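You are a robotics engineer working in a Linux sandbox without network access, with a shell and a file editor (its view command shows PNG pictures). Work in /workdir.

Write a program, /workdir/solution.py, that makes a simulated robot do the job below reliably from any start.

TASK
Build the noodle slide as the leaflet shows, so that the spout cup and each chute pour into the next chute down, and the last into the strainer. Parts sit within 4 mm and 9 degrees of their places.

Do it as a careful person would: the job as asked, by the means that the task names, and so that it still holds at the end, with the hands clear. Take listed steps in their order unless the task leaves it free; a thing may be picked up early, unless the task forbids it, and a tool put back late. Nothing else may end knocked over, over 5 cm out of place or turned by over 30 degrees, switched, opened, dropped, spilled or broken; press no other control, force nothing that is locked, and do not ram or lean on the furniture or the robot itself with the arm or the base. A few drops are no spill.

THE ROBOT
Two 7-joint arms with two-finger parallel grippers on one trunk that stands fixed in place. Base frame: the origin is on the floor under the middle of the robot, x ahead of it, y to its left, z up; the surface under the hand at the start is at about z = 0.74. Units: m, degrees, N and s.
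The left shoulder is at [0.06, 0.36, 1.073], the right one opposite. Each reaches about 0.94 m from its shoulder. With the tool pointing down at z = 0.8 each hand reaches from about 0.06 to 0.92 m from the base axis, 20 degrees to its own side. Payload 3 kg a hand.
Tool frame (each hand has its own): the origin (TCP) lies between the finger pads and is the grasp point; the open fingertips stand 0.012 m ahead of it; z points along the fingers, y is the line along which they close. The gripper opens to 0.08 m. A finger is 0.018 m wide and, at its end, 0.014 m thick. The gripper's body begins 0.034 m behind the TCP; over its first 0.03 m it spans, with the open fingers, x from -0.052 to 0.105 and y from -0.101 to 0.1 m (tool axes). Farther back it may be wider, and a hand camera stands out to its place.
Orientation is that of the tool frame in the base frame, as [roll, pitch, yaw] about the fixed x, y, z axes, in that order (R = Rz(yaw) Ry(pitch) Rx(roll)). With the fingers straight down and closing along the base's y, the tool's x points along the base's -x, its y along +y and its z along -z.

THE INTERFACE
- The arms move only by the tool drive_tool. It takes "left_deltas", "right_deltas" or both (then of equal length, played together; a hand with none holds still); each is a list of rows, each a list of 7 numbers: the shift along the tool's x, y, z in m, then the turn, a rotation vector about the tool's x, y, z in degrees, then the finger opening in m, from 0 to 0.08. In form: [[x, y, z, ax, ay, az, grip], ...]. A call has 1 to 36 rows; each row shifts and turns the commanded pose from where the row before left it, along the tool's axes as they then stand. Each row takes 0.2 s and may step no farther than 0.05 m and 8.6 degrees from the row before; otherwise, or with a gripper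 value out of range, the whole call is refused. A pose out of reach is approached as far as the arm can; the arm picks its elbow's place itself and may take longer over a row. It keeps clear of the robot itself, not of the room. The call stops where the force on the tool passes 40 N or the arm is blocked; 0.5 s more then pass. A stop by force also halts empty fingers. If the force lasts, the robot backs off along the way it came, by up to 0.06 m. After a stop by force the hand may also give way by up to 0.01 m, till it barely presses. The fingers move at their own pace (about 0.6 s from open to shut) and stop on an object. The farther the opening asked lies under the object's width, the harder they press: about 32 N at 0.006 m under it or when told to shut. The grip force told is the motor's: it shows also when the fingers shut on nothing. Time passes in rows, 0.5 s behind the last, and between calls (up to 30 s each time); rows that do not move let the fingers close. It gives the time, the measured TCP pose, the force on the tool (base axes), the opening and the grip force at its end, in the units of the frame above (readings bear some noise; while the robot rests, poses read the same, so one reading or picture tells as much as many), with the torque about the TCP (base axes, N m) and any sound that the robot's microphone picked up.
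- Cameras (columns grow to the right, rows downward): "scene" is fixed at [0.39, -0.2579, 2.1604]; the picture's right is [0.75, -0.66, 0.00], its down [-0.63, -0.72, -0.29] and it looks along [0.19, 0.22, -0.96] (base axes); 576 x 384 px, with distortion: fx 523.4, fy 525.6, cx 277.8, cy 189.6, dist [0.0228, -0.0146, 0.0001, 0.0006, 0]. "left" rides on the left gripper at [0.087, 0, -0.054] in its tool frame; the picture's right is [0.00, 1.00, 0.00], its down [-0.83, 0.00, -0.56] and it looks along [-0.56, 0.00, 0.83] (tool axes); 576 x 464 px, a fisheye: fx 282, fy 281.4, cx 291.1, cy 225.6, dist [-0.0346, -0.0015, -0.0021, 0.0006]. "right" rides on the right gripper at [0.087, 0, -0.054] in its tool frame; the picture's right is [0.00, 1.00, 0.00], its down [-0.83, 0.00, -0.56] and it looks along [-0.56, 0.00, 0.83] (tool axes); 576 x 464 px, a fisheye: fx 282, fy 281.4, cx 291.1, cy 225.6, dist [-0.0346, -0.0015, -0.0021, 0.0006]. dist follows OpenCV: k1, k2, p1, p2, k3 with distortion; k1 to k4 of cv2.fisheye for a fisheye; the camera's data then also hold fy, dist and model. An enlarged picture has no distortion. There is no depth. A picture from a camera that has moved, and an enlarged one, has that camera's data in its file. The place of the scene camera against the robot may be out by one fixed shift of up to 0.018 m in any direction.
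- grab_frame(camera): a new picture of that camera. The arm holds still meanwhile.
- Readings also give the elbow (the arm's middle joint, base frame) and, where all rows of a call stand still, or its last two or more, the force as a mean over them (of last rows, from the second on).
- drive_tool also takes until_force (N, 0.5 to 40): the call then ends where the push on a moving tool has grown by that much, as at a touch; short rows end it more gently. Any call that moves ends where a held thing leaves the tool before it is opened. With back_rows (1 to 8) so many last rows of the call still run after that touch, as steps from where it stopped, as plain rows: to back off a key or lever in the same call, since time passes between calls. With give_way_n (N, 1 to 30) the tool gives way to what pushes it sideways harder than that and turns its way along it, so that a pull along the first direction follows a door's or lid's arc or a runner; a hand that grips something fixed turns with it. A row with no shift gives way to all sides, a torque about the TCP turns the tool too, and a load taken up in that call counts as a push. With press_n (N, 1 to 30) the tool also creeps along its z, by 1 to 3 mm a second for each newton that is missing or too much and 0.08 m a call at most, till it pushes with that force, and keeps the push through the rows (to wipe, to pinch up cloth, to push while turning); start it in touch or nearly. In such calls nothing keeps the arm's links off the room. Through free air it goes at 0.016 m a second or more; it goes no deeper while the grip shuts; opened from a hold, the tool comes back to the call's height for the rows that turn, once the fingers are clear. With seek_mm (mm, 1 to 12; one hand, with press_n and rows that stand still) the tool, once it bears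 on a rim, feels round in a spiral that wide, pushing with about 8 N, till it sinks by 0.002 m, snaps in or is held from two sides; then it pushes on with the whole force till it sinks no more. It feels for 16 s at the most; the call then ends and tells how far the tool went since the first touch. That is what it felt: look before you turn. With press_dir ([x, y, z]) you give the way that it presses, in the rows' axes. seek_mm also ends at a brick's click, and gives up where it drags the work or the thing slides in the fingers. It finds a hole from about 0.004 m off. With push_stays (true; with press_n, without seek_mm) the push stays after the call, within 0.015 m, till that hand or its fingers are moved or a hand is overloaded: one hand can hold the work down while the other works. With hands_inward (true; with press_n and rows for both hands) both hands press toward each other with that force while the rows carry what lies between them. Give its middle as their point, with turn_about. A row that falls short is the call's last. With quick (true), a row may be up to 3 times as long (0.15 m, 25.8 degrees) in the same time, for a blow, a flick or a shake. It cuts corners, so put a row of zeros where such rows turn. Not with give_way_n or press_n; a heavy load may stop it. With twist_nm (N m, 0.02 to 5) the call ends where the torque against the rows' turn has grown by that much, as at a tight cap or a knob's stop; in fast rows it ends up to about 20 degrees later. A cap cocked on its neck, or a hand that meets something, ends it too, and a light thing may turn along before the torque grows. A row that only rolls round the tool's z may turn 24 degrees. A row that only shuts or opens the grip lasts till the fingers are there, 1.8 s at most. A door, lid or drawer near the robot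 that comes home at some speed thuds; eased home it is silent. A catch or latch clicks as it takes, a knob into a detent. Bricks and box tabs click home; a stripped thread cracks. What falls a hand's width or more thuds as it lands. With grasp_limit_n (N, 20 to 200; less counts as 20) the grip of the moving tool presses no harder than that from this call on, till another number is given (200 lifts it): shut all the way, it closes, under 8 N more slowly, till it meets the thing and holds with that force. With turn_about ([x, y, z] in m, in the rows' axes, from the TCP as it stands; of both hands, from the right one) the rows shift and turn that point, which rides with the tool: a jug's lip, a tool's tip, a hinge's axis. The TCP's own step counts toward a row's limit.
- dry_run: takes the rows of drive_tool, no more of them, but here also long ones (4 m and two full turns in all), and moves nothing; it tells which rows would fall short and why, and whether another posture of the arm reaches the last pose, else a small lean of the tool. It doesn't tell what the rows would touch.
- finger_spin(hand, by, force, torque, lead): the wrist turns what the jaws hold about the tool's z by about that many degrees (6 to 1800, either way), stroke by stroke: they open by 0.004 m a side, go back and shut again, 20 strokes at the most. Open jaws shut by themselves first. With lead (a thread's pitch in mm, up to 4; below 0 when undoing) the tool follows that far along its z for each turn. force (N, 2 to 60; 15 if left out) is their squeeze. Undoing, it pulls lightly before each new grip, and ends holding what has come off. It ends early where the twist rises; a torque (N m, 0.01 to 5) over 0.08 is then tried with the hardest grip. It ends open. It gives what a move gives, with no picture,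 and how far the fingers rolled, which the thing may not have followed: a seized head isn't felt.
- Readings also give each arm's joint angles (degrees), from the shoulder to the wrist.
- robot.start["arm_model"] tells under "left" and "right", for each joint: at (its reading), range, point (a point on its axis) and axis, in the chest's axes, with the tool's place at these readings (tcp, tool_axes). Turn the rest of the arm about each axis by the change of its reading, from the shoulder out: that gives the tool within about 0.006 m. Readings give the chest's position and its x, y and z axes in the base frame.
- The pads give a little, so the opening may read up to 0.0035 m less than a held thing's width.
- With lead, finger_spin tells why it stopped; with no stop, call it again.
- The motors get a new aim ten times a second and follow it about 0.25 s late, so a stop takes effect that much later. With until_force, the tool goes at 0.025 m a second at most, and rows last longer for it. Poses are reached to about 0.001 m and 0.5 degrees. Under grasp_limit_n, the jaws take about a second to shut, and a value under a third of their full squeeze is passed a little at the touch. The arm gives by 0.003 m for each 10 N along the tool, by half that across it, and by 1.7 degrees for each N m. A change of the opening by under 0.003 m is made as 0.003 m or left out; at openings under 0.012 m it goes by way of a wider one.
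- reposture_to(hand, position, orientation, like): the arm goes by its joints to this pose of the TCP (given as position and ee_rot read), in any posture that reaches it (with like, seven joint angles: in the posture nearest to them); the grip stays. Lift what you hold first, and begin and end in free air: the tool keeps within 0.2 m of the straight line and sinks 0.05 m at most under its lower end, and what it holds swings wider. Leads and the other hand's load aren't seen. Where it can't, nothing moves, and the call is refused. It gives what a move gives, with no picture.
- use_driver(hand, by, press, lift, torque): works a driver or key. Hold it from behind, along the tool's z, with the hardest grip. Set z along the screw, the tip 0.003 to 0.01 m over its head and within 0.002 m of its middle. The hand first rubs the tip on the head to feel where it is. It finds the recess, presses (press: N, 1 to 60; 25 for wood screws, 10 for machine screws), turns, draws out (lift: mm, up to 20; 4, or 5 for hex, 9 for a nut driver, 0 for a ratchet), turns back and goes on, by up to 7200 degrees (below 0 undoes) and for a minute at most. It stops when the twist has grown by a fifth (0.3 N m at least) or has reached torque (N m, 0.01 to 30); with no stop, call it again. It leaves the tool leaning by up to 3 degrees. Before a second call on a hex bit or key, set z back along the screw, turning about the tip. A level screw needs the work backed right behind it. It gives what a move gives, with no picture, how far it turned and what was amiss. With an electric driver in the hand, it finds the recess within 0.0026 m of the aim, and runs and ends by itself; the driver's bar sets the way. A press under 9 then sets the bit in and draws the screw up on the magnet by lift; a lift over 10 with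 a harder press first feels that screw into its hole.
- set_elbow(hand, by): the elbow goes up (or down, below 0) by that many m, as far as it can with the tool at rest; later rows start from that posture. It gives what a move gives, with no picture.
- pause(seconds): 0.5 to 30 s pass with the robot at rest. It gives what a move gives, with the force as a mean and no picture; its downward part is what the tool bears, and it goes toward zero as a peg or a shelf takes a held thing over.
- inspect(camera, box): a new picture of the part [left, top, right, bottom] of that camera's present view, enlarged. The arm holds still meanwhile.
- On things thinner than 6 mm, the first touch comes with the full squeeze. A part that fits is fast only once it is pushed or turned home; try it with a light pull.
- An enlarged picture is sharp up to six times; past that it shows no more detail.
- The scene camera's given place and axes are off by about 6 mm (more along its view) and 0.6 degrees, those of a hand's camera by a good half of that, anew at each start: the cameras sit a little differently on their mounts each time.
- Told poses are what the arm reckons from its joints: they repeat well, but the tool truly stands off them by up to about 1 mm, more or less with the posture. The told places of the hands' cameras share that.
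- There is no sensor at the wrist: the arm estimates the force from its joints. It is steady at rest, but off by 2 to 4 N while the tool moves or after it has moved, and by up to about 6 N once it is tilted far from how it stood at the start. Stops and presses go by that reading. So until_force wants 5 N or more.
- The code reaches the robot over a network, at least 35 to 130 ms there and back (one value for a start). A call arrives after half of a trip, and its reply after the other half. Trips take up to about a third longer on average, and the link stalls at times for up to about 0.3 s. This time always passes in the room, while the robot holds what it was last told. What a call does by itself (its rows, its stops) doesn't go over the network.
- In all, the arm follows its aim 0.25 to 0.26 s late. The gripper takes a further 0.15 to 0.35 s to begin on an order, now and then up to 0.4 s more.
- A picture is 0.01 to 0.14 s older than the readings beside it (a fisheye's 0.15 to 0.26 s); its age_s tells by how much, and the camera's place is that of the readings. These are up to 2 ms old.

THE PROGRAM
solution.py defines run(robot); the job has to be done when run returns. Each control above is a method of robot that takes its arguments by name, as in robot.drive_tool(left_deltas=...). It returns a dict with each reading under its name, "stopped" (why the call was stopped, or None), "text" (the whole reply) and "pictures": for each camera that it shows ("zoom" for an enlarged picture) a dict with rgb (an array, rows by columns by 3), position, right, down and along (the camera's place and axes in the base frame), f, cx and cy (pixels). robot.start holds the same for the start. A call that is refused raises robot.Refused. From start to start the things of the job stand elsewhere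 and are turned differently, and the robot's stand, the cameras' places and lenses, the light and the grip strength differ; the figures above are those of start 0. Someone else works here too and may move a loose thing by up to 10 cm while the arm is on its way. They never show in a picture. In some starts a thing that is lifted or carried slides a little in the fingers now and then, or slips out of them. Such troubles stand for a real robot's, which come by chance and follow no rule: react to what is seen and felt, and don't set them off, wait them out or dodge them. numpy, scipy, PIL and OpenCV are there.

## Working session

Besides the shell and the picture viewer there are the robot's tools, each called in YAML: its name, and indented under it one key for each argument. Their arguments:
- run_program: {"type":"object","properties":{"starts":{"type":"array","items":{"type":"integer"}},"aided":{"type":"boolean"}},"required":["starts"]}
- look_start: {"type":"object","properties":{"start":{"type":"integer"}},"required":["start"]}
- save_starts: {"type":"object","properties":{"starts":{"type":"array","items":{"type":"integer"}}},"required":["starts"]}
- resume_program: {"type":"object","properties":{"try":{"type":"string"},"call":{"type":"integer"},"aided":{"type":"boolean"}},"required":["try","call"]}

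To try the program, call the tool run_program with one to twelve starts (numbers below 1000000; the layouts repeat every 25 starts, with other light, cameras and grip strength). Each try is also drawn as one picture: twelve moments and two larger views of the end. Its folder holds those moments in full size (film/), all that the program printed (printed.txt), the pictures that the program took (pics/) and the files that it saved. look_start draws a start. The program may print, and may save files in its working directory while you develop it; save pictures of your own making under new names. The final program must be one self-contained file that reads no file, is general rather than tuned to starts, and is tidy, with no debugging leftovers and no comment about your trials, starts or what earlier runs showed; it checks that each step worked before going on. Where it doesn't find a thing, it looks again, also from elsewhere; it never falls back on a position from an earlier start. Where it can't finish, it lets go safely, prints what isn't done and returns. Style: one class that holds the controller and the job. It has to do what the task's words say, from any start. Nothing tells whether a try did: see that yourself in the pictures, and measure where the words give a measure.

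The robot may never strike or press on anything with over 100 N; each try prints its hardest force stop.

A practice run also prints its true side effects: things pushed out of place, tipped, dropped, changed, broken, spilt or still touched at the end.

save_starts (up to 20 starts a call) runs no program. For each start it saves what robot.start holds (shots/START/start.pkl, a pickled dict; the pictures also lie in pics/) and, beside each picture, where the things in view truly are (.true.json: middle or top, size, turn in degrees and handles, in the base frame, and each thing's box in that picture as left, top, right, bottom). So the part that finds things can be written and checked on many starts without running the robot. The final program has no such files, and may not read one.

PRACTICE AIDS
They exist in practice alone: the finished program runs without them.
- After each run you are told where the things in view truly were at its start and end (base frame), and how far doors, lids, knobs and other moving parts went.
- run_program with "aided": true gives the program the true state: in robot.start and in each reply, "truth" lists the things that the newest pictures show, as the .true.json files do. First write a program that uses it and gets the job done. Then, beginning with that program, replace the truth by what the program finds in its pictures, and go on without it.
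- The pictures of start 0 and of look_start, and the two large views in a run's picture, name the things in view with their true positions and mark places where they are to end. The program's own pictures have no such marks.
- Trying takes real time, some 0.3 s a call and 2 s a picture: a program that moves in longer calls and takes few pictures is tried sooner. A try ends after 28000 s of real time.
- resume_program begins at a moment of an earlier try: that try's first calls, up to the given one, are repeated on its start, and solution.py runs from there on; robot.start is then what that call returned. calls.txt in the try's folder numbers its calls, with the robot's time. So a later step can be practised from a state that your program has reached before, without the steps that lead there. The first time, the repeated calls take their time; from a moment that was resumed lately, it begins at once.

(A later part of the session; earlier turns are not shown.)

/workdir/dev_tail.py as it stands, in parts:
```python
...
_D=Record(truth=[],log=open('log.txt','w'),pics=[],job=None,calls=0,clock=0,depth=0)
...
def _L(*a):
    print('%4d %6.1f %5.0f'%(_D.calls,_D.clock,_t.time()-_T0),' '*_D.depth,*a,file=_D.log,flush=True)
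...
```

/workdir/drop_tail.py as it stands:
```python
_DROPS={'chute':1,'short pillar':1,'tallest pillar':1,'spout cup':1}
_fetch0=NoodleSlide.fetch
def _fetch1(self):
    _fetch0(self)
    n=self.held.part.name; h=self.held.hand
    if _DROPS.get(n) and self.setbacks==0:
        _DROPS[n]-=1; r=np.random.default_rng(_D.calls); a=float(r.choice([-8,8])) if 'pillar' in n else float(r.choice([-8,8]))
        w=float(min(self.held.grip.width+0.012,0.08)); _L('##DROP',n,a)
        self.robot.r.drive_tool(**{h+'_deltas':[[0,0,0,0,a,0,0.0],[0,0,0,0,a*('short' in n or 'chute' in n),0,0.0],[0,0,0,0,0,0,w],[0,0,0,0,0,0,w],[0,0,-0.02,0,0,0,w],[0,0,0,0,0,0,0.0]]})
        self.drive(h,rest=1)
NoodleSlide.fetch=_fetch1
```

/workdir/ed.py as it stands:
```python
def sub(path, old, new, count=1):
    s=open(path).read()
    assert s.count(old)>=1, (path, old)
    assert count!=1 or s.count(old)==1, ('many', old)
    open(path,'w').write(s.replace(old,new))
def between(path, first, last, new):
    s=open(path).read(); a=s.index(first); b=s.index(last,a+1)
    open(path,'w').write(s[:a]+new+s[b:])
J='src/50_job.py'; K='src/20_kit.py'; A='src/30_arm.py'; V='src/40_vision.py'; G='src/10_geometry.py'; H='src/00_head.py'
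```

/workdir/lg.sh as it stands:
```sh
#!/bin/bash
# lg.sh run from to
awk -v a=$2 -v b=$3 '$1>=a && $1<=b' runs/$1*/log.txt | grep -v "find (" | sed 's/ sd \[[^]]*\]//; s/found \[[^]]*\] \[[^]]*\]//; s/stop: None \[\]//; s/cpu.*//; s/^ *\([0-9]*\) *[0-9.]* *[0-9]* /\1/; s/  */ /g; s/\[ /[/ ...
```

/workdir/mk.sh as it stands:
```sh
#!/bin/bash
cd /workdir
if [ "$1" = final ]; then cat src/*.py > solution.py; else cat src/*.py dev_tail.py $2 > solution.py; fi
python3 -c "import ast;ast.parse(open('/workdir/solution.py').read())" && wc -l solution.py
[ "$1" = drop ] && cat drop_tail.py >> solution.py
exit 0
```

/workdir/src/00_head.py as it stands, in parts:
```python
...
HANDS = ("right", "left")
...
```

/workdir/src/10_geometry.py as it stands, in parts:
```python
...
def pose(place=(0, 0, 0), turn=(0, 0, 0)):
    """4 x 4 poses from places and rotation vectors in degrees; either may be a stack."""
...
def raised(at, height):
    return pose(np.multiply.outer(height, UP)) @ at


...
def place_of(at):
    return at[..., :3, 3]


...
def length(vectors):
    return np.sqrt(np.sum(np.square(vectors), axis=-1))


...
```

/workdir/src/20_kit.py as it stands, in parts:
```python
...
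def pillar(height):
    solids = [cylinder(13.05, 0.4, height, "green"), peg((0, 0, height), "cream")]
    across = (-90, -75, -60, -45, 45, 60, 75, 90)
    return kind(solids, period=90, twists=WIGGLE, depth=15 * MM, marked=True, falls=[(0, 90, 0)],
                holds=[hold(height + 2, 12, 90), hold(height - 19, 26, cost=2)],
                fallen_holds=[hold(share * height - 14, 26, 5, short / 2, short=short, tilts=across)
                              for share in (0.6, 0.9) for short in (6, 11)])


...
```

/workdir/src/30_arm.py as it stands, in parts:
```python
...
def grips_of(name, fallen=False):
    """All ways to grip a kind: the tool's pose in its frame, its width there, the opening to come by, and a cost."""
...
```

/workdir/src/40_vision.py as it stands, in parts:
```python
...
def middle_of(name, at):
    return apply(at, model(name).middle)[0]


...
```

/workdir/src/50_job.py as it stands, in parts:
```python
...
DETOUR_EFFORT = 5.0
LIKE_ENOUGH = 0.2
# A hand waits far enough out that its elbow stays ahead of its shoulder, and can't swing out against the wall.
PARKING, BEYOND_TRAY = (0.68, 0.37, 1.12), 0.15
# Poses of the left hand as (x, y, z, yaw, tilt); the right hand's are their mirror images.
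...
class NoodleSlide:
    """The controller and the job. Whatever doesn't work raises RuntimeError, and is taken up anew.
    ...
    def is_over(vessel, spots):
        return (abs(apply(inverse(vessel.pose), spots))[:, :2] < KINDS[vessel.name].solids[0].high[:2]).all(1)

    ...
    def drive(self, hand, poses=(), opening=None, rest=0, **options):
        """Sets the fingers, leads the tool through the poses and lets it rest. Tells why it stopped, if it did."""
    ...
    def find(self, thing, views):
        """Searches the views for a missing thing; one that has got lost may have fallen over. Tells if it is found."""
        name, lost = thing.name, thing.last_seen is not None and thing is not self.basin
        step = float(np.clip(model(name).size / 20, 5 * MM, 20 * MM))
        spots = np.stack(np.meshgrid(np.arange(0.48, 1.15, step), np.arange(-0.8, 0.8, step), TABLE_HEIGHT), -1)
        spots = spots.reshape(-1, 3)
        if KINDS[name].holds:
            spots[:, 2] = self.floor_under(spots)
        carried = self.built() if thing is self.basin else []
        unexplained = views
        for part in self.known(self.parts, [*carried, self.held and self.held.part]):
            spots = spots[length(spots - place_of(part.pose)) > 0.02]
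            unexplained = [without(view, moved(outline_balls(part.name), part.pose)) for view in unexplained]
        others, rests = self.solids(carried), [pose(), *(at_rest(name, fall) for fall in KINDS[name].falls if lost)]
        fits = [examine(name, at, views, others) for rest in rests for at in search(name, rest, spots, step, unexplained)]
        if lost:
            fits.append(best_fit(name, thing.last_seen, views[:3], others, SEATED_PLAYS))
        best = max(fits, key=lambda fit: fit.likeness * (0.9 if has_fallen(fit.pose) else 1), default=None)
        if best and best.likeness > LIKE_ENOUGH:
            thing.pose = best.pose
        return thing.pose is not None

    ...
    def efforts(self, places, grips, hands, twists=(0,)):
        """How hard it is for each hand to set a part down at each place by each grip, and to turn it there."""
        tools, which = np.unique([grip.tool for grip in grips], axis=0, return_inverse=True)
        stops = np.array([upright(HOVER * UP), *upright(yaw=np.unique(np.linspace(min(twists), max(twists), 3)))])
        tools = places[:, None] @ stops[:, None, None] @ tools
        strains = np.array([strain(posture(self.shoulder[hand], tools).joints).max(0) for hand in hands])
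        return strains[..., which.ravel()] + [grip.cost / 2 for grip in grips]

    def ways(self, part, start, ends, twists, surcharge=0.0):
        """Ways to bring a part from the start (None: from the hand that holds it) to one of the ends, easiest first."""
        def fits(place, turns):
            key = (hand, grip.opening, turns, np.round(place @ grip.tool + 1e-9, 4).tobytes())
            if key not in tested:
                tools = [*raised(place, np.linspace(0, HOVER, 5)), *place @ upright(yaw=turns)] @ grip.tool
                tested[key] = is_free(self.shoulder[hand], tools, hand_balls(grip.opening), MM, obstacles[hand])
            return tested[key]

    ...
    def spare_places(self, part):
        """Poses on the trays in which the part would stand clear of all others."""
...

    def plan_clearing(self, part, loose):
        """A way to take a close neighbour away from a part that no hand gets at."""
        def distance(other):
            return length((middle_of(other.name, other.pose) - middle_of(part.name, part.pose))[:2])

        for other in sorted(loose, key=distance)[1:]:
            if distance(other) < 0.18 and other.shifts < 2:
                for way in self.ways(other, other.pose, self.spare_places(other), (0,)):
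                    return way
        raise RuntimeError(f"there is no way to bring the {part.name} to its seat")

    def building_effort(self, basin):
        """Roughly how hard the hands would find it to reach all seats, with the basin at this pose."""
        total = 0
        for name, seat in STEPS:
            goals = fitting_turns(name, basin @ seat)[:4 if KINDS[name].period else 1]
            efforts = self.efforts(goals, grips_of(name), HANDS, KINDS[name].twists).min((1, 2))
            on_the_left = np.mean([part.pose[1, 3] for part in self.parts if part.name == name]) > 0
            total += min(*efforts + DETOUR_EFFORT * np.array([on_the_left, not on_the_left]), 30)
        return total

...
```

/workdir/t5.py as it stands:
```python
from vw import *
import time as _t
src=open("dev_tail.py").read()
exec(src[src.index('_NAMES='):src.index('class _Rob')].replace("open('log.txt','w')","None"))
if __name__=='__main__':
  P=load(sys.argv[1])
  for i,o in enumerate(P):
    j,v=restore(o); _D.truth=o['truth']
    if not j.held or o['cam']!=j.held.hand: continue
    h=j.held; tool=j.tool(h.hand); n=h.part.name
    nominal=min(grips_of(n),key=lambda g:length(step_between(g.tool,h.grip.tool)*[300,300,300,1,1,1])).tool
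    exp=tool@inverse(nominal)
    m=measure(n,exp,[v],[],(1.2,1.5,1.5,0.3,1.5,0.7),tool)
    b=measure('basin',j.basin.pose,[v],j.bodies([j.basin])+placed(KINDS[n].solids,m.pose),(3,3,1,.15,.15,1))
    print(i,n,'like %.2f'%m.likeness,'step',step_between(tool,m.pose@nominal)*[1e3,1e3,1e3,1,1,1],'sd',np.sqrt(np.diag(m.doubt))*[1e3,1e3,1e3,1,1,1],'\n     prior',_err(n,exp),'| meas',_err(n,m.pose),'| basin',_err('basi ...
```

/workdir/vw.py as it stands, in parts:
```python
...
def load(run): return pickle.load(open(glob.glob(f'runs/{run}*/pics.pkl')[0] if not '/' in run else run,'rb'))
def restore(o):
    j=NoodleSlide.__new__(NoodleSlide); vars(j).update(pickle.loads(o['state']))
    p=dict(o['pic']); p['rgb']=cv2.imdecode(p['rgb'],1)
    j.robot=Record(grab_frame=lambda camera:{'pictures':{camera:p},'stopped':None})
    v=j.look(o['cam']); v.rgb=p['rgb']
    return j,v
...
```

```bash
cd /workdir && cat > e6.py <<'E'
from ed import *
sub(K,'for short in (6, 11)','for short in (6, 13)')
between(J,'    def plan_clearing(','    def building_effort','''    def plan_clearing(self, part, loose):
        """A way to take a close neighbour away from a part that no hand gets at."""
        def distance(other, at):
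            return length((middle_of(other.name, at) - middle_of(part.name, part.pose))[:2])

        for other in sorted(loose, key=lambda other: distance(other, other.pose)):
            if other is not part and distance(other, other.pose) < ELBOW_ROOM:
                places = [at for at in self.spare_places(other) if distance(other, at) > ELBOW_ROOM]
                for way in self.ways(other, other.pose, np.reshape(places, (-1, 4, 4)), (0,)):
                    return way
        raise RuntimeError(f"there is no way to bring the {part.name} to its seat")

''')
sub(J,'LIKE_ENOUGH = 0.2\n','LIKE_ENOUGH = 0.2\nELBOW_ROOM = 0.17\n')
open('drop_tail.py','w').write('''_DROPS={'chute':3,'short pillar':1}
_fetch0=NoodleSlide.fetch
def _fetch1(self):
    _fetch0(self)
    n=self.held.part.name; h=self.held.hand
    if _DROPS.get(n) and self.setbacks==0:
        _DROPS[n]-=1; r=np.random.default_rng(_D.calls)
        if n=='chute' and _DROPS[n]: return
        turn=[r.uniform(-8,8),-26,0] if n=='chute' else [0,r.choice([-16,16]),0]
        tool=self.tool(h); goal=tool.copy(); goal[:3,:3]=(self.held.part.pose@pose(turn=turn)@self.held.grip.tool)[:3,:3]
        self.drive(h,[raised(goal,-0.02*(n=='chute'))],rest=2)
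        w=float(min(self.held.grip.width+0.012,0.08)); _L('##DROP',n,turn)
        self.robot.r.drive_tool(**{h+'_deltas':[[0,0,0,0,0,0,w],[0,0,0,0,0,0,w],[0,0,0,0,0,0,w],[0,0,-0.04,0,0,0,w],[0,0,0,0,0,0,0.0]]})
        self.drive(h,rest=1)
NoodleSlide.fetch=_fetch1
''')
E
python3 e6.py && ./mk.sh drop; python3 - <<'E'
import sys; sys.argv=['x']
from t5 import *
print(NoodleSlide.efforts(restore(load('026_start13')[-1])[0],np.zeros((0,4,4)),grips_of('lid'),HANDS).shape)
E
```

```text
1750 solution.py
(2, 0, 528)
```

run_program:
  starts: [22,105,13,7]
  aided: true

```text
start 22: the program ran to its end; ended at 604 s after 260 calls; force stops 0; side effects: none; picture: runs/027_start22/film.png
truly, at the start (base frame, m): noodle basin middle [0.757, -0.119, 0.756], turned -91.0 degrees; shortest pillar middle [0.732, 0.322, 0.769], turned 1.0 degrees; short pillar middle [0.676, 0.321, 0.793], turned 1.0 degrees; tall pillar middle [0.62, 0.32, 0.818], turned 1.0 degrees; tallest pillar middle [0.564, 0.318, 0.836], turned 1.0 degrees; bamboo chute middle [0.652, 0.099, 0.77], turned 1.0 degrees; bamboo chute middle [0.65, 0.175, 0.77], turned 1.0 degrees; bamboo chute middle [0.67, 0.24, 0.77], turned -179.0 degrees; spout cup middle [0.817, -0.349, 0.775], turned -41.0 degrees; spout cup lid middle [0.698, -0.443, 0.756], turned -93.0 degrees; water pump middle [0.819, -0.453, 0.771], turned 19.0 degrees; noodle strainer middle [0.71, -0.372, 0.764], turned 176.0 degrees; relish dish middle [0.619, -0.32, 0.757], turned 121.0 degrees; relish dish middle [0.582, -0.485, 0.757], turned -76.0 degrees; blue tray middle [0.712, -0.417, 0.747], turned -94.0 degrees; cream tray middle [0.651, 0.205, 0.747], turned 1.0 degrees
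truly, at the end (base frame, m): noodle basin middle [0.635, -0.119, 0.756], turned -91.0 degrees; short pillar middle [0.682, 0.332, 0.757], turned 90.0 degrees; tall pillar middle [0.596, 0.108, 0.818], turned -80.0 degrees; tallest pillar middle [0.692, 0.096, 0.836], turned -26.0 degrees; bamboo chute middle [0.558, -0.157, 0.813], turned 89.0 degrees; bamboo chute middle [0.65, 0.175, 0.77], turned 1.0 degrees; bamboo chute middle [0.67, 0.24, 0.77], turned -179.0 degrees; spout cup middle [0.817, -0.349, 0.775], turned -41.0 degrees; spout cup lid middle [0.698, -0.443, 0.756], turned -93.0 degrees; water pump middle [0.64, -0.009, 0.78], turned -3.0 degrees; noodle strainer middle [0.572, -0.06, 0.767], turned 6.0 degrees; relish dish middle [0.63, -0.144, 0.777], turned 22.0 degrees; relish dish middle [0.648, -0.08, 0.777], turned -53.0 degrees; blue tray middle [0.712, -0.417, 0.747], turned -94.0 degrees; cream tray middle [0.651, 0.205, 0.747], turned 1.0 degrees; yellow t-shirt middle [0.886, -0.658, 0.772], its own corners (two of the hem, then the upper outer ends) [[0.879, -0.579, 0.741], [0.888, -0.651, 0.741], [0.786, -0.707, 0.741], [0.961, -0.603, 0.741]], the middle of its top edge [0.861, -0.742, 0.745], 20% lying open
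Trouble: the strainer didn't sink into its place.
Trouble: the short pillar slipped out of the fingers.
Trouble: the tall pillar slipped out of the fingers.
Trouble: the tallest pillar slipped out of the fingers.
Trouble: there is no way to bring the short pillar to its seat.
Not done: short pillar, chute, tall pillar, chute, tallest pillar, spout cup, lid
VERDICT ['short pillar 543mm 1/90', 'chute 111mm -90/0', 'tall pillar 256mm 11/0']

start 105: the program ran to its end; ended at 535 s after 251 calls; force stops 0; side effects: none; picture: runs/027_start105/film.png
truly, at the start (base frame, m): noodle basin middle [0.737, -0.113, 0.756], turned -94.0 degrees; shortest pillar middle [0.741, 0.33, 0.769], turned 0.0 degrees; short pillar middle [0.685, 0.33, 0.793], turned 0.0 degrees; tall pillar middle [0.629, 0.33, 0.818], turned 0.0 degrees; tallest pillar middle [0.573, 0.33, 0.836], turned 0.0 degrees; bamboo chute middle [0.656, 0.109, 0.77], turned 0.0 degrees; bamboo chute middle [0.656, 0.185, 0.77], turned 0.0 degrees; bamboo chute middle [0.689, 0.273, 0.77], turned 5.0 degrees; spout cup middle [0.833, -0.367, 0.775], turned -33.0 degrees; spout cup lid middle [0.69, -0.475, 0.756], turned 180.0 degrees; water pump middle [0.774, -0.486, 0.771], turned -156.0 degrees; noodle strainer middle [0.72, -0.395, 0.764], turned -90.0 degrees; relish dish middle [0.633, -0.399, 0.757], turned -15.0 degrees; relish dish middle [0.595, -0.465, 0.757], turned 180.0 degrees; cream tray middle [0.657, 0.215, 0.747], turned 0.0 degrees; blue tray middle [0.695, -0.42, 0.747], turned -90.0 degrees
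truly, at the end (base frame, m): noodle basin middle [0.649, -0.114, 0.756], turned -94.0 degrees; shortest pillar middle [0.571, -0.146, 0.777], turned -94.0 degrees; short pillar middle [0.651, -0.204, 0.801], turned 176.0 degrees; tall pillar middle [0.714, -0.124, 0.826], turned 176.0 degrees; tallest pillar middle [0.722, -0.014, 0.844], turned 86.0 degrees; bamboo chute middle [0.572, -0.148, 0.813], turned 86.0 degrees; bamboo chute middle [0.653, -0.204, 0.862], turned 176.0 degrees; bamboo chute middle [0.714, -0.123, 0.911], turned -94.0 degrees; spout cup middle [0.721, -0.026, 0.953], turned -95.0 degrees; spout cup lid middle [0.721, -0.013, 0.989], turned 6.0 degrees; water pump middle [0.661, -0.004, 0.779], turned -94.0 degrees; noodle strainer middle [0.588, -0.052, 0.766], turned -180.0 degrees; relish dish middle [0.664, -0.077, 0.777], turned -65.0 degrees; relish dish middle [0.644, -0.139, 0.777], turned 137.0 degrees; blue tray middle [0.695, -0.42, 0.747], turned -90.0 degrees; cream tray middle [0.657, 0.215, 0.747], turned 0.0 degrees
Trouble: the short pillar slipped out of the fingers.
Trouble: the chute slipped out of the fingers.
The noodle slide is built.
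VERDICT ok

start 13: the program ran to its end; ended at 523 s after 243 calls; force stops 0; side effects: none; picture: runs/027_start13/film.png
truly, at the start (base frame, m): noodle basin middle [0.743, -0.119, 0.756], turned -93.0 degrees; shortest pillar middle [0.722, 0.326, 0.769], turned 0.0 degrees; short pillar middle [0.666, 0.327, 0.793], turned 0.0 degrees; tall pillar middle [0.61, 0.327, 0.818], turned 0.0 degrees; tallest pillar middle [0.554, 0.327, 0.836], turned 0.0 degrees; bamboo chute middle [0.594, 0.121, 0.771], turned -178.0 degrees; bamboo chute middle [0.636, 0.182, 0.77], turned 0.0 degrees; bamboo chute middle [0.636, 0.258, 0.77], turned 0.0 degrees; spout cup middle [0.81, -0.367, 0.775], turned -165.0 degrees; spout cup lid middle [0.662, -0.49, 0.756], turned -69.0 degrees; water pump middle [0.887, -0.514, 0.768], turned -61.0 degrees; noodle strainer middle [0.69, -0.375, 0.764], turned 180.0 degrees; relish dish middle [0.586, -0.397, 0.757], turned 73.0 degrees; relish dish middle [0.609, -0.331, 0.757], turned -2.0 degrees; cream tray middle [0.637, 0.212, 0.747], turned 0.0 degrees; blue tray middle [0.695, -0.42, 0.747], turned -90.0 degrees
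truly, at the end (base frame, m): noodle basin middle [0.624, -0.12, 0.756], turned -93.0 degrees; shortest pillar middle [0.547, -0.154, 0.777], turned -93.0 degrees; short pillar middle [0.627, -0.211, 0.801], turned -4.0 degrees; tall pillar middle [0.69, -0.129, 0.826], turned 177.0 degrees; tallest pillar middle [0.695, -0.02, 0.844], turned -93.0 degrees; bamboo chute middle [0.547, -0.155, 0.813], turned 87.0 degrees; bamboo chute middle [0.629, -0.211, 0.862], turned 177.0 degrees; bamboo chute middle [0.69, -0.127, 0.911], turned -94.0 degrees; spout cup middle [0.695, -0.032, 0.953], turned -94.0 degrees; spout cup lid middle [0.696, -0.019, 0.989], turned -78.0 degrees; water pump middle [0.634, -0.011, 0.779], turned 84.0 degrees; noodle strainer middle [0.563, -0.06, 0.766], turned 92.0 degrees; relish dish middle [0.638, -0.083, 0.777], turned -21.0 degrees; relish dish middle [0.618, -0.146, 0.777], turned -85.0 degrees; blue tray middle [0.695, -0.42, 0.747], turned -90.0 degrees; cream tray middle [0.637, 0.212, 0.747], turned 0.0 degrees
Trouble: the short pillar slipped out of the fingers.
Trouble: the chute slipped out of the fingers.
The noodle slide is built.
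VERDICT ok

start 7: the program ran to its end; ended at 603 s after 275 calls; force stops 0; side effects: none; picture: runs/027_start7/film.png
truly, at the start (base frame, m): noodle basin middle [0.753, 0.07, 0.756], turned -87.0 degrees; shortest pillar middle [0.739, 0.515, 0.769], turned 0.0 degrees; short pillar middle [0.683, 0.515, 0.793], turned 0.0 degrees; tall pillar middle [0.627, 0.515, 0.818], turned 0.0 degrees; tallest pillar middle [0.571, 0.515, 0.836], turned 0.0 degrees; bamboo chute middle [0.653, 0.294, 0.77], turned 0.0 degrees; bamboo chute middle [0.653, 0.37, 0.77], turned 0.0 degrees; bamboo chute middle [0.653, 0.446, 0.77], turned 0.0 degrees; spout cup middle [0.886, -0.209, 0.771], turned 69.0 degrees; spout cup lid middle [0.69, -0.275, 0.756], turned -180.0 degrees; water pump middle [0.761, -0.189, 0.771], turned -180.0 degrees; noodle strainer middle [0.682, -0.195, 0.764], turned -106.0 degrees; relish dish middle [0.573, -0.177, 0.757], turned -24.0 degrees; relish dish middle [0.593, -0.244, 0.757], turned -93.0 degrees; cream tray middle [0.655, 0.4, 0.747], turned 0.0 degrees; blue tray middle [0.695, -0.22, 0.747], turned -90.0 degrees
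truly, at the end (base frame, m): noodle basin middle [0.642, 0.07, 0.756], turned -87.0 degrees; shortest pillar middle [0.569, 0.028, 0.777], turned -87.0 degrees; short pillar middle [0.692, 0.518, 0.757], turned 89.0 degrees; tall pillar middle [0.694, -0.164, 0.818], turned 171.0 degrees; tallest pillar middle [0.572, 0.519, 0.836], turned 19.0 degrees; bamboo chute middle [0.569, 0.025, 0.813], turned 93.0 degrees; bamboo chute middle [0.653, 0.37, 0.77], turned 0.0 degrees; bamboo chute middle [0.588, -0.188, 0.77], turned -42.0 degrees; spout cup middle [0.886, -0.209, 0.771], turned 69.0 degrees; spout cup lid middle [0.69, -0.275, 0.756], turned -180.0 degrees; water pump middle [0.64, 0.179, 0.78], turned -179.0 degrees; noodle strainer middle [0.574, 0.124, 0.766], turned -86.0 degrees; relish dish middle [0.652, 0.108, 0.777], turned -63.0 degrees; relish dish middle [0.638, 0.043, 0.777], turned -120.0 degrees; blue tray middle [0.695, -0.22, 0.747], turned -90.0 degrees; cream tray middle [0.655, 0.4, 0.747], turned 0.0 degrees
Trouble: the short pillar slipped out of the fingers.
Trouble: the grip has to be planned anew.
Trouble: the left hand didn't get its grip.
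Trouble: the grip has to be planned anew.
Trouble: the left hand didn't get its grip.
Trouble: the grip has to be planned anew.
Trouble: the left hand didn't get its grip.
Not done: short pillar, chute, tall pillar, chute, tallest pillar, spout cup, lid
VERDICT ['short pillar 539mm -4/90', 'chute 109mm -90/0', 'tall pillar 233mm -12/0']
```

```bash
cd /workdir && for s in 105 13; do echo == $s; ./lg.sh 027_start$s 0 900 110 | awk '/DROP/{f=1} f' | grep -E "DROP|MOVED|SLID|RAISES|plan_clearing|put_aside|final=False" | uniq -f1 | head -14; done; echo == 22;  ./lg.sh 027_start22 0 900 150 | grep -E -B7 "RAISES.*(strainer|tall)" | grep -v "^--" | grep -v "deliver\|PIC" | head -40; echo == 7;  ./lg.sh 027_start7 0 900 150 | grep -B7 "didn't get" | head -16
```

```text
== 105
119 ##DROP short pillar [0, np.int64(-16), 0]
120 !!MOVED short pillar [12. 0. -50.] to [0.71, 0.33, 0.793] yaw 1.0 1.0 tilt 0 foot 0.744 [('right', [0.6798
131 !!SLID short pillar [-2.6 2.1 2.4] tilt 0 z 0.798
165 !!SLID tall pillar [1.4 2.3 -0.2] tilt 1 z 0.76
169 plan chute left final=False effort 5.0 tilt 0 open 64/46 along 0 
175 ##DROP chute [6.732018799909602, -26, 0]
176 !!SLID bamboo chute [0.7 1.6 74.1] tilt 0 z 0.744
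181 plan chute left final=False effort 5.2 tilt 0 open 64/46 along 0 
187 plan chute left final=False effort 5.6 tilt 0 open 64/46 along -0 
247 put_aside 
== 13
111 ##DROP short pillar [0, np.int64(16), 0]
112 !!MOVED short pillar [38. 1. -89.] to [0.689, 0.328, 0.757] yaw 0.0 -88.0 tilt 90 foot 0.743 [('right', [0
117 plan short pillar left final=False effort 17.4 tilt -90 open 44/26 along -13 
123 plan short pillar left final=False effort 11.5 tilt -90 open 44/26 along -13 
163 plan chute left final=False effort 5.0 tilt -10 open 64/46 along 0 
169 ##DROP chute [-3.676406739698818, -26, 0]
170 !!MOVED bamboo chute [-7. 2. -27.] to [0.636, 0.258, 0.774] yaw 1.0 3.0 tilt 26 foot 0.715 [('right', [0.6
175 plan chute left final=False effort 6.4 tilt -40 open 64/46 along 0 
180 plan chute left final=False effort 5.9 tilt -40 open 64/46 along -0 
239 put_aside 
== 22
64 plan strainer right final=True effort 0.0 tilt 0 open 80/62 along 1 
65 !!SLID noodle strainer [-1.5 -4. -1.5] tilt 4 z 0.796
66 set_elbow {'hand': 'right', 'by': 0.1} None
67 fit1 strainer like 0.44 share 0.75 step [1.4 0.5 1.6 -0.6 -0.7 -0.] err [-0.7 -1.7 1.6] yaw 0.0 lean 0.9/4
67 fit1 basin like 0.31 share 0.72 step [0.2 -0.1 0.3 -0. -0.1 0.1] err [0.6 -0.4 0.3] yaw 0.1 lean 0.1/0
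69 drive right 1 {'uf': 6} [573. -59.4 789.2] F [-0.1 -1.1 2.8] w 0.0587 stop: force [] 
70 lower RAISES ("the strainer didn't sink into its place")
77 check_slide 
78 plan strainer right final=True effort 0.6 tilt -1 open 80/62 along -0 
79 !!SLID noodle strainer [-1.9 -1.9 0.2] tilt 2 z 0.796
80 fit1 strainer like 0.44 share 0.75 step [0.1 -0.2 0.1 -0.5 -0.3 -0.] err [-1. -1.3 0.7] yaw 0.0 lean 0.5/2
80 fit1 basin like 0.35 share 0.67 step [1. 1.4 0.2 0.1 0.1 -0.1] err [0.8 -0.6 0.2] yaw -0.0 lean 0.1/0
82 drive right 1 {'uf': 6} [573.7 -60.6 789.4] F [-0.5 0. 1.7] w 0.0587 stop: force [] 
83 lower RAISES ("the strainer didn't sink into its place")
90 check_slide 
91 plan strainer right final=True effort 1.6 tilt -2 open 80/62 along -0 
93 fit1 strainer like 0.42 share 0.76 step [-0.1 -0.2 0. -0.4 0.2 0.] err [-1.2 -0.5 0.5] yaw 0.0 lean 0.3/2
93 fit1 basin like 0.36 share 0.66 step [-0.1 1.5 0.2 0. 0.1 0.5] err [1. 0.2 0.2] yaw 0.5 lean 0.1/0
94 !!SLID noodle strainer [-1.9 -1.7 -0.4] tilt 2 z 0.762
95 drive right 1 {'uf': 6} [574. -60. 789.6] F [-0.8 -1.3 3.] w 0.0587 stop: force [] 
96 lower RAISES ("the strainer didn't sink into its place")
181 plan None 
181 plan_clearing tall pillar 
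183 fit1 tall pillar like 0.52 share 0.54 step [-6.4 0.1 -0.2 0. -0. -0.7] err [0. 0.1 0.9] yaw 0.8 lean 0.0/0
183 exam tall pillar like 0.52 share 0.54 step [-6.4 0.1 -0.2 0. -0. -0.7] err [0. 0.1 0.9] yaw 0.8 lean 0.0/0
184 drive left 3 {'uf': 7} [614. 319.3 891.9] F [0. 1.1 0.4] w 0.03 
186 drive left 2 {} [614.3 319.9 942.6] F [0.1 2.1 -1.7] w 0.0 stop: stopped in row 2 (left hand): the held thing left the tool; the commanded pose is
187 fetch RAISES ('the tall pillar slipped out of the fingers')
234 plan None 
234 plan_clearing tallest pillar 
236 fit1 tallest pillar like 0.65 share 1.00 step [0.4 0.2 0.1 0. -0. -0.2] err [0.7 -0. -0.7] yaw -0.1 lean 0.1/0
236 exam tallest pillar like 0.66 share 1.00 step [0.4 0.2 0.1 0. -0. -0.7] err [0.8 -0.1 -0.7] yaw -0.6 lean 0.1/0
237 drive left 3 {'uf': 7} [579.7 309.5 927.3] F [0.1 0.5 1.] w 0.0302 
239 drive left 2 {} [579.6 309.7 976.8] F [0.2 0.8 0.3] w 0.0 stop: stopped in row 2 (left hand): the held thing left the tool; the commanded pose is 
240 fetch RAISES ('the tallest pillar slipped out of the fingers')
== 7
188 fetch RAISES ('the grip has to be planned anew')
188 plan None 
188 plan_clearing tallest pillar 
190 PIC 46 left
190 fit1 tallest pillar like 0.43 share 0.89 step [0. 0.9 -0.1 -0. 0. 0.4] err [-0.7 -2.8 -5.5] yaw -3.0 lean 0.0/0
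190 exam tallest pillar like 0.43 share 0.89 step [0. 0.9 -0.1 -0. 0. 0.4] err [-0.7 -2.8 -5.5] yaw -3.0 lean 0.0/0
191 drive left 3 {'uf': 7} [569.6 511.7 925.1] F [-0.5 0.3 -0.4] w 0.0297 
193 fetch RAISES ("the left hand didn't get its grip")
--
195 fetch RAISES ('the grip has to be planned anew')
195 plan None 
195 plan_clearing tallest pillar 
197 PIC 48 left
197 fit1 tallest pillar like 0.53 share 0.92 step [-0.8 -5.7 0.2 -0. 0. 0.4] err [-0.7 -3.1 -5.1] yaw -0.1 lean 0.0/0
197 exam tallest pillar like 0.53 share 0.92 step [-0.8 -5.7 0.2 -0. 0. 0.4] err [-0.7 -3.1 -5.1] yaw -0.1 lean 0.0/0
198 drive left 3 {'uf': 7} [570.6 513.3 922.8] F [-0.6 0.3 0.7] w 0.0304 
```

```bash
cd /workdir && sed -n 68,73p runs/027_start22/calls.txt | cut -c1-150; cat > solution.py <<'E'
def run(robot):
    print(robot.start['right_position'])
    r=robot.drive_tool(right_deltas=[[0,0,0,0,0,0,0]]*2,press_n=8,seek_mm=4,press_dir=[0,0,1])
    print('\n'.join(l for l in r['text'].split('\n') if not l.startswith(('left','chest'))))
    r=robot.drive_tool(right_deltas=[[0,0,0,0,0,0,0.08]]+[[0,0,-0.025,0,0,0,0.08]]*2)
E
```

```text
68 142.3 s drive_tool
69 143.7 s drive_tool
70 144.9 s drive_tool
71 151.0 s drive_tool
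72 154.8 s drive_tool
73 154.9 s grab_frame
```

resume_program:
  try: "027_start22"
  call: 69

```text
start 22: the program ran to its end; ended at 157 s after 2 calls; force stops 0; side effects: none; picture: runs/028_start22/film.png
truly, at the start (base frame, m): noodle basin middle [0.757, -0.119, 0.756], turned -91.0 degrees; shortest pillar middle [0.732, 0.322, 0.769], turned 1.0 degrees; short pillar middle [0.676, 0.321, 0.793], turned 1.0 degrees; tall pillar middle [0.62, 0.32, 0.818], turned 1.0 degrees; tallest pillar middle [0.564, 0.318, 0.836], turned 1.0 degrees; bamboo chute middle [0.652, 0.099, 0.77], turned 1.0 degrees; bamboo chute middle [0.65, 0.175, 0.77], turned 1.0 degrees; bamboo chute middle [0.67, 0.24, 0.77], turned -179.0 degrees; spout cup middle [0.817, -0.349, 0.775], turned -41.0 degrees; spout cup lid middle [0.698, -0.443, 0.756], turned -93.0 degrees; water pump middle [0.819, -0.453, 0.771], turned 19.0 degrees; noodle strainer middle [0.71, -0.372, 0.764], turned 176.0 degrees; relish dish middle [0.619, -0.32, 0.757], turned 121.0 degrees; relish dish middle [0.582, -0.485, 0.757], turned -76.0 degrees; blue tray middle [0.712, -0.417, 0.747], turned -94.0 degrees; cream tray middle [0.651, 0.205, 0.747], turned 1.0 degrees
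truly, at the end (base frame, m): noodle basin middle [0.633, -0.121, 0.756], turned -90.0 degrees; shortest pillar middle [0.732, 0.322, 0.769], turned 1.0 degrees; short pillar middle [0.676, 0.321, 0.793], turned 1.0 degrees; tall pillar middle [0.62, 0.32, 0.818], turned 1.0 degrees; tallest pillar middle [0.564, 0.318, 0.836], turned 1.0 degrees; bamboo chute middle [0.652, 0.099, 0.77], turned 1.0 degrees; bamboo chute middle [0.65, 0.175, 0.77], turned 1.0 degrees; bamboo chute middle [0.67, 0.24, 0.77], turned -179.0 degrees; spout cup middle [0.817, -0.349, 0.775], turned -41.0 degrees; spout cup lid middle [0.698, -0.443, 0.756], turned -93.0 degrees; water pump middle [0.638, -0.011, 0.78], turned -2.0 degrees; noodle strainer middle [0.568, -0.063, 0.766], turned -45.0 degrees; relish dish middle [0.619, -0.32, 0.757], turned 121.0 degrees; relish dish middle [0.582, -0.485, 0.757], turned -76.0 degrees; cream tray middle [0.651, 0.205, 0.747], turned 1.0 degrees; blue tray middle [0.712, -0.417, 0.747], turned -94.0 degrees
[0.5731, -0.0596, 0.7893]
clock: 155.1
right_position: [0.5677, -0.0644, 0.7838]
right_ee_rot: [177.3, 0.2, 0.0]
right_ft_force: [-0.5, 0.0, 1.4]
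right_mean force: [-1.48, 0.01, 8.85]
right_moment: [-0.03, -0.01, -0.14]
right_gripper_width: 0.0587
right_finger_force: 25.1
right_joint angles: [22.6, 34.5, 7.5, 116.4, -12.6, 31.5, -140.2]
right_elbow: [0.283, -0.2552, 1.2869]
right joints allow a turn about the tool's z of: [300.0, -100.0]
the right tool went since the first touch: [-0.0053, -0.0049, -0.0053]
stopped in row 2 (right hand): it sank and bears again, or is held from two sides; the commanded pose is now the measured one
```

```bash
cd /workdir && cat > e7.py <<'E'
from ed import *
sub(J,'''        if lost:
            fits.append''','''        if lost and self.basin.pose is not None and self.is_over(self.basin, place_of(thing.last_seen))[0]:
            fits.append''')
E
python3 e7.py && ./mk.sh
```

```text
1750 solution.py
```

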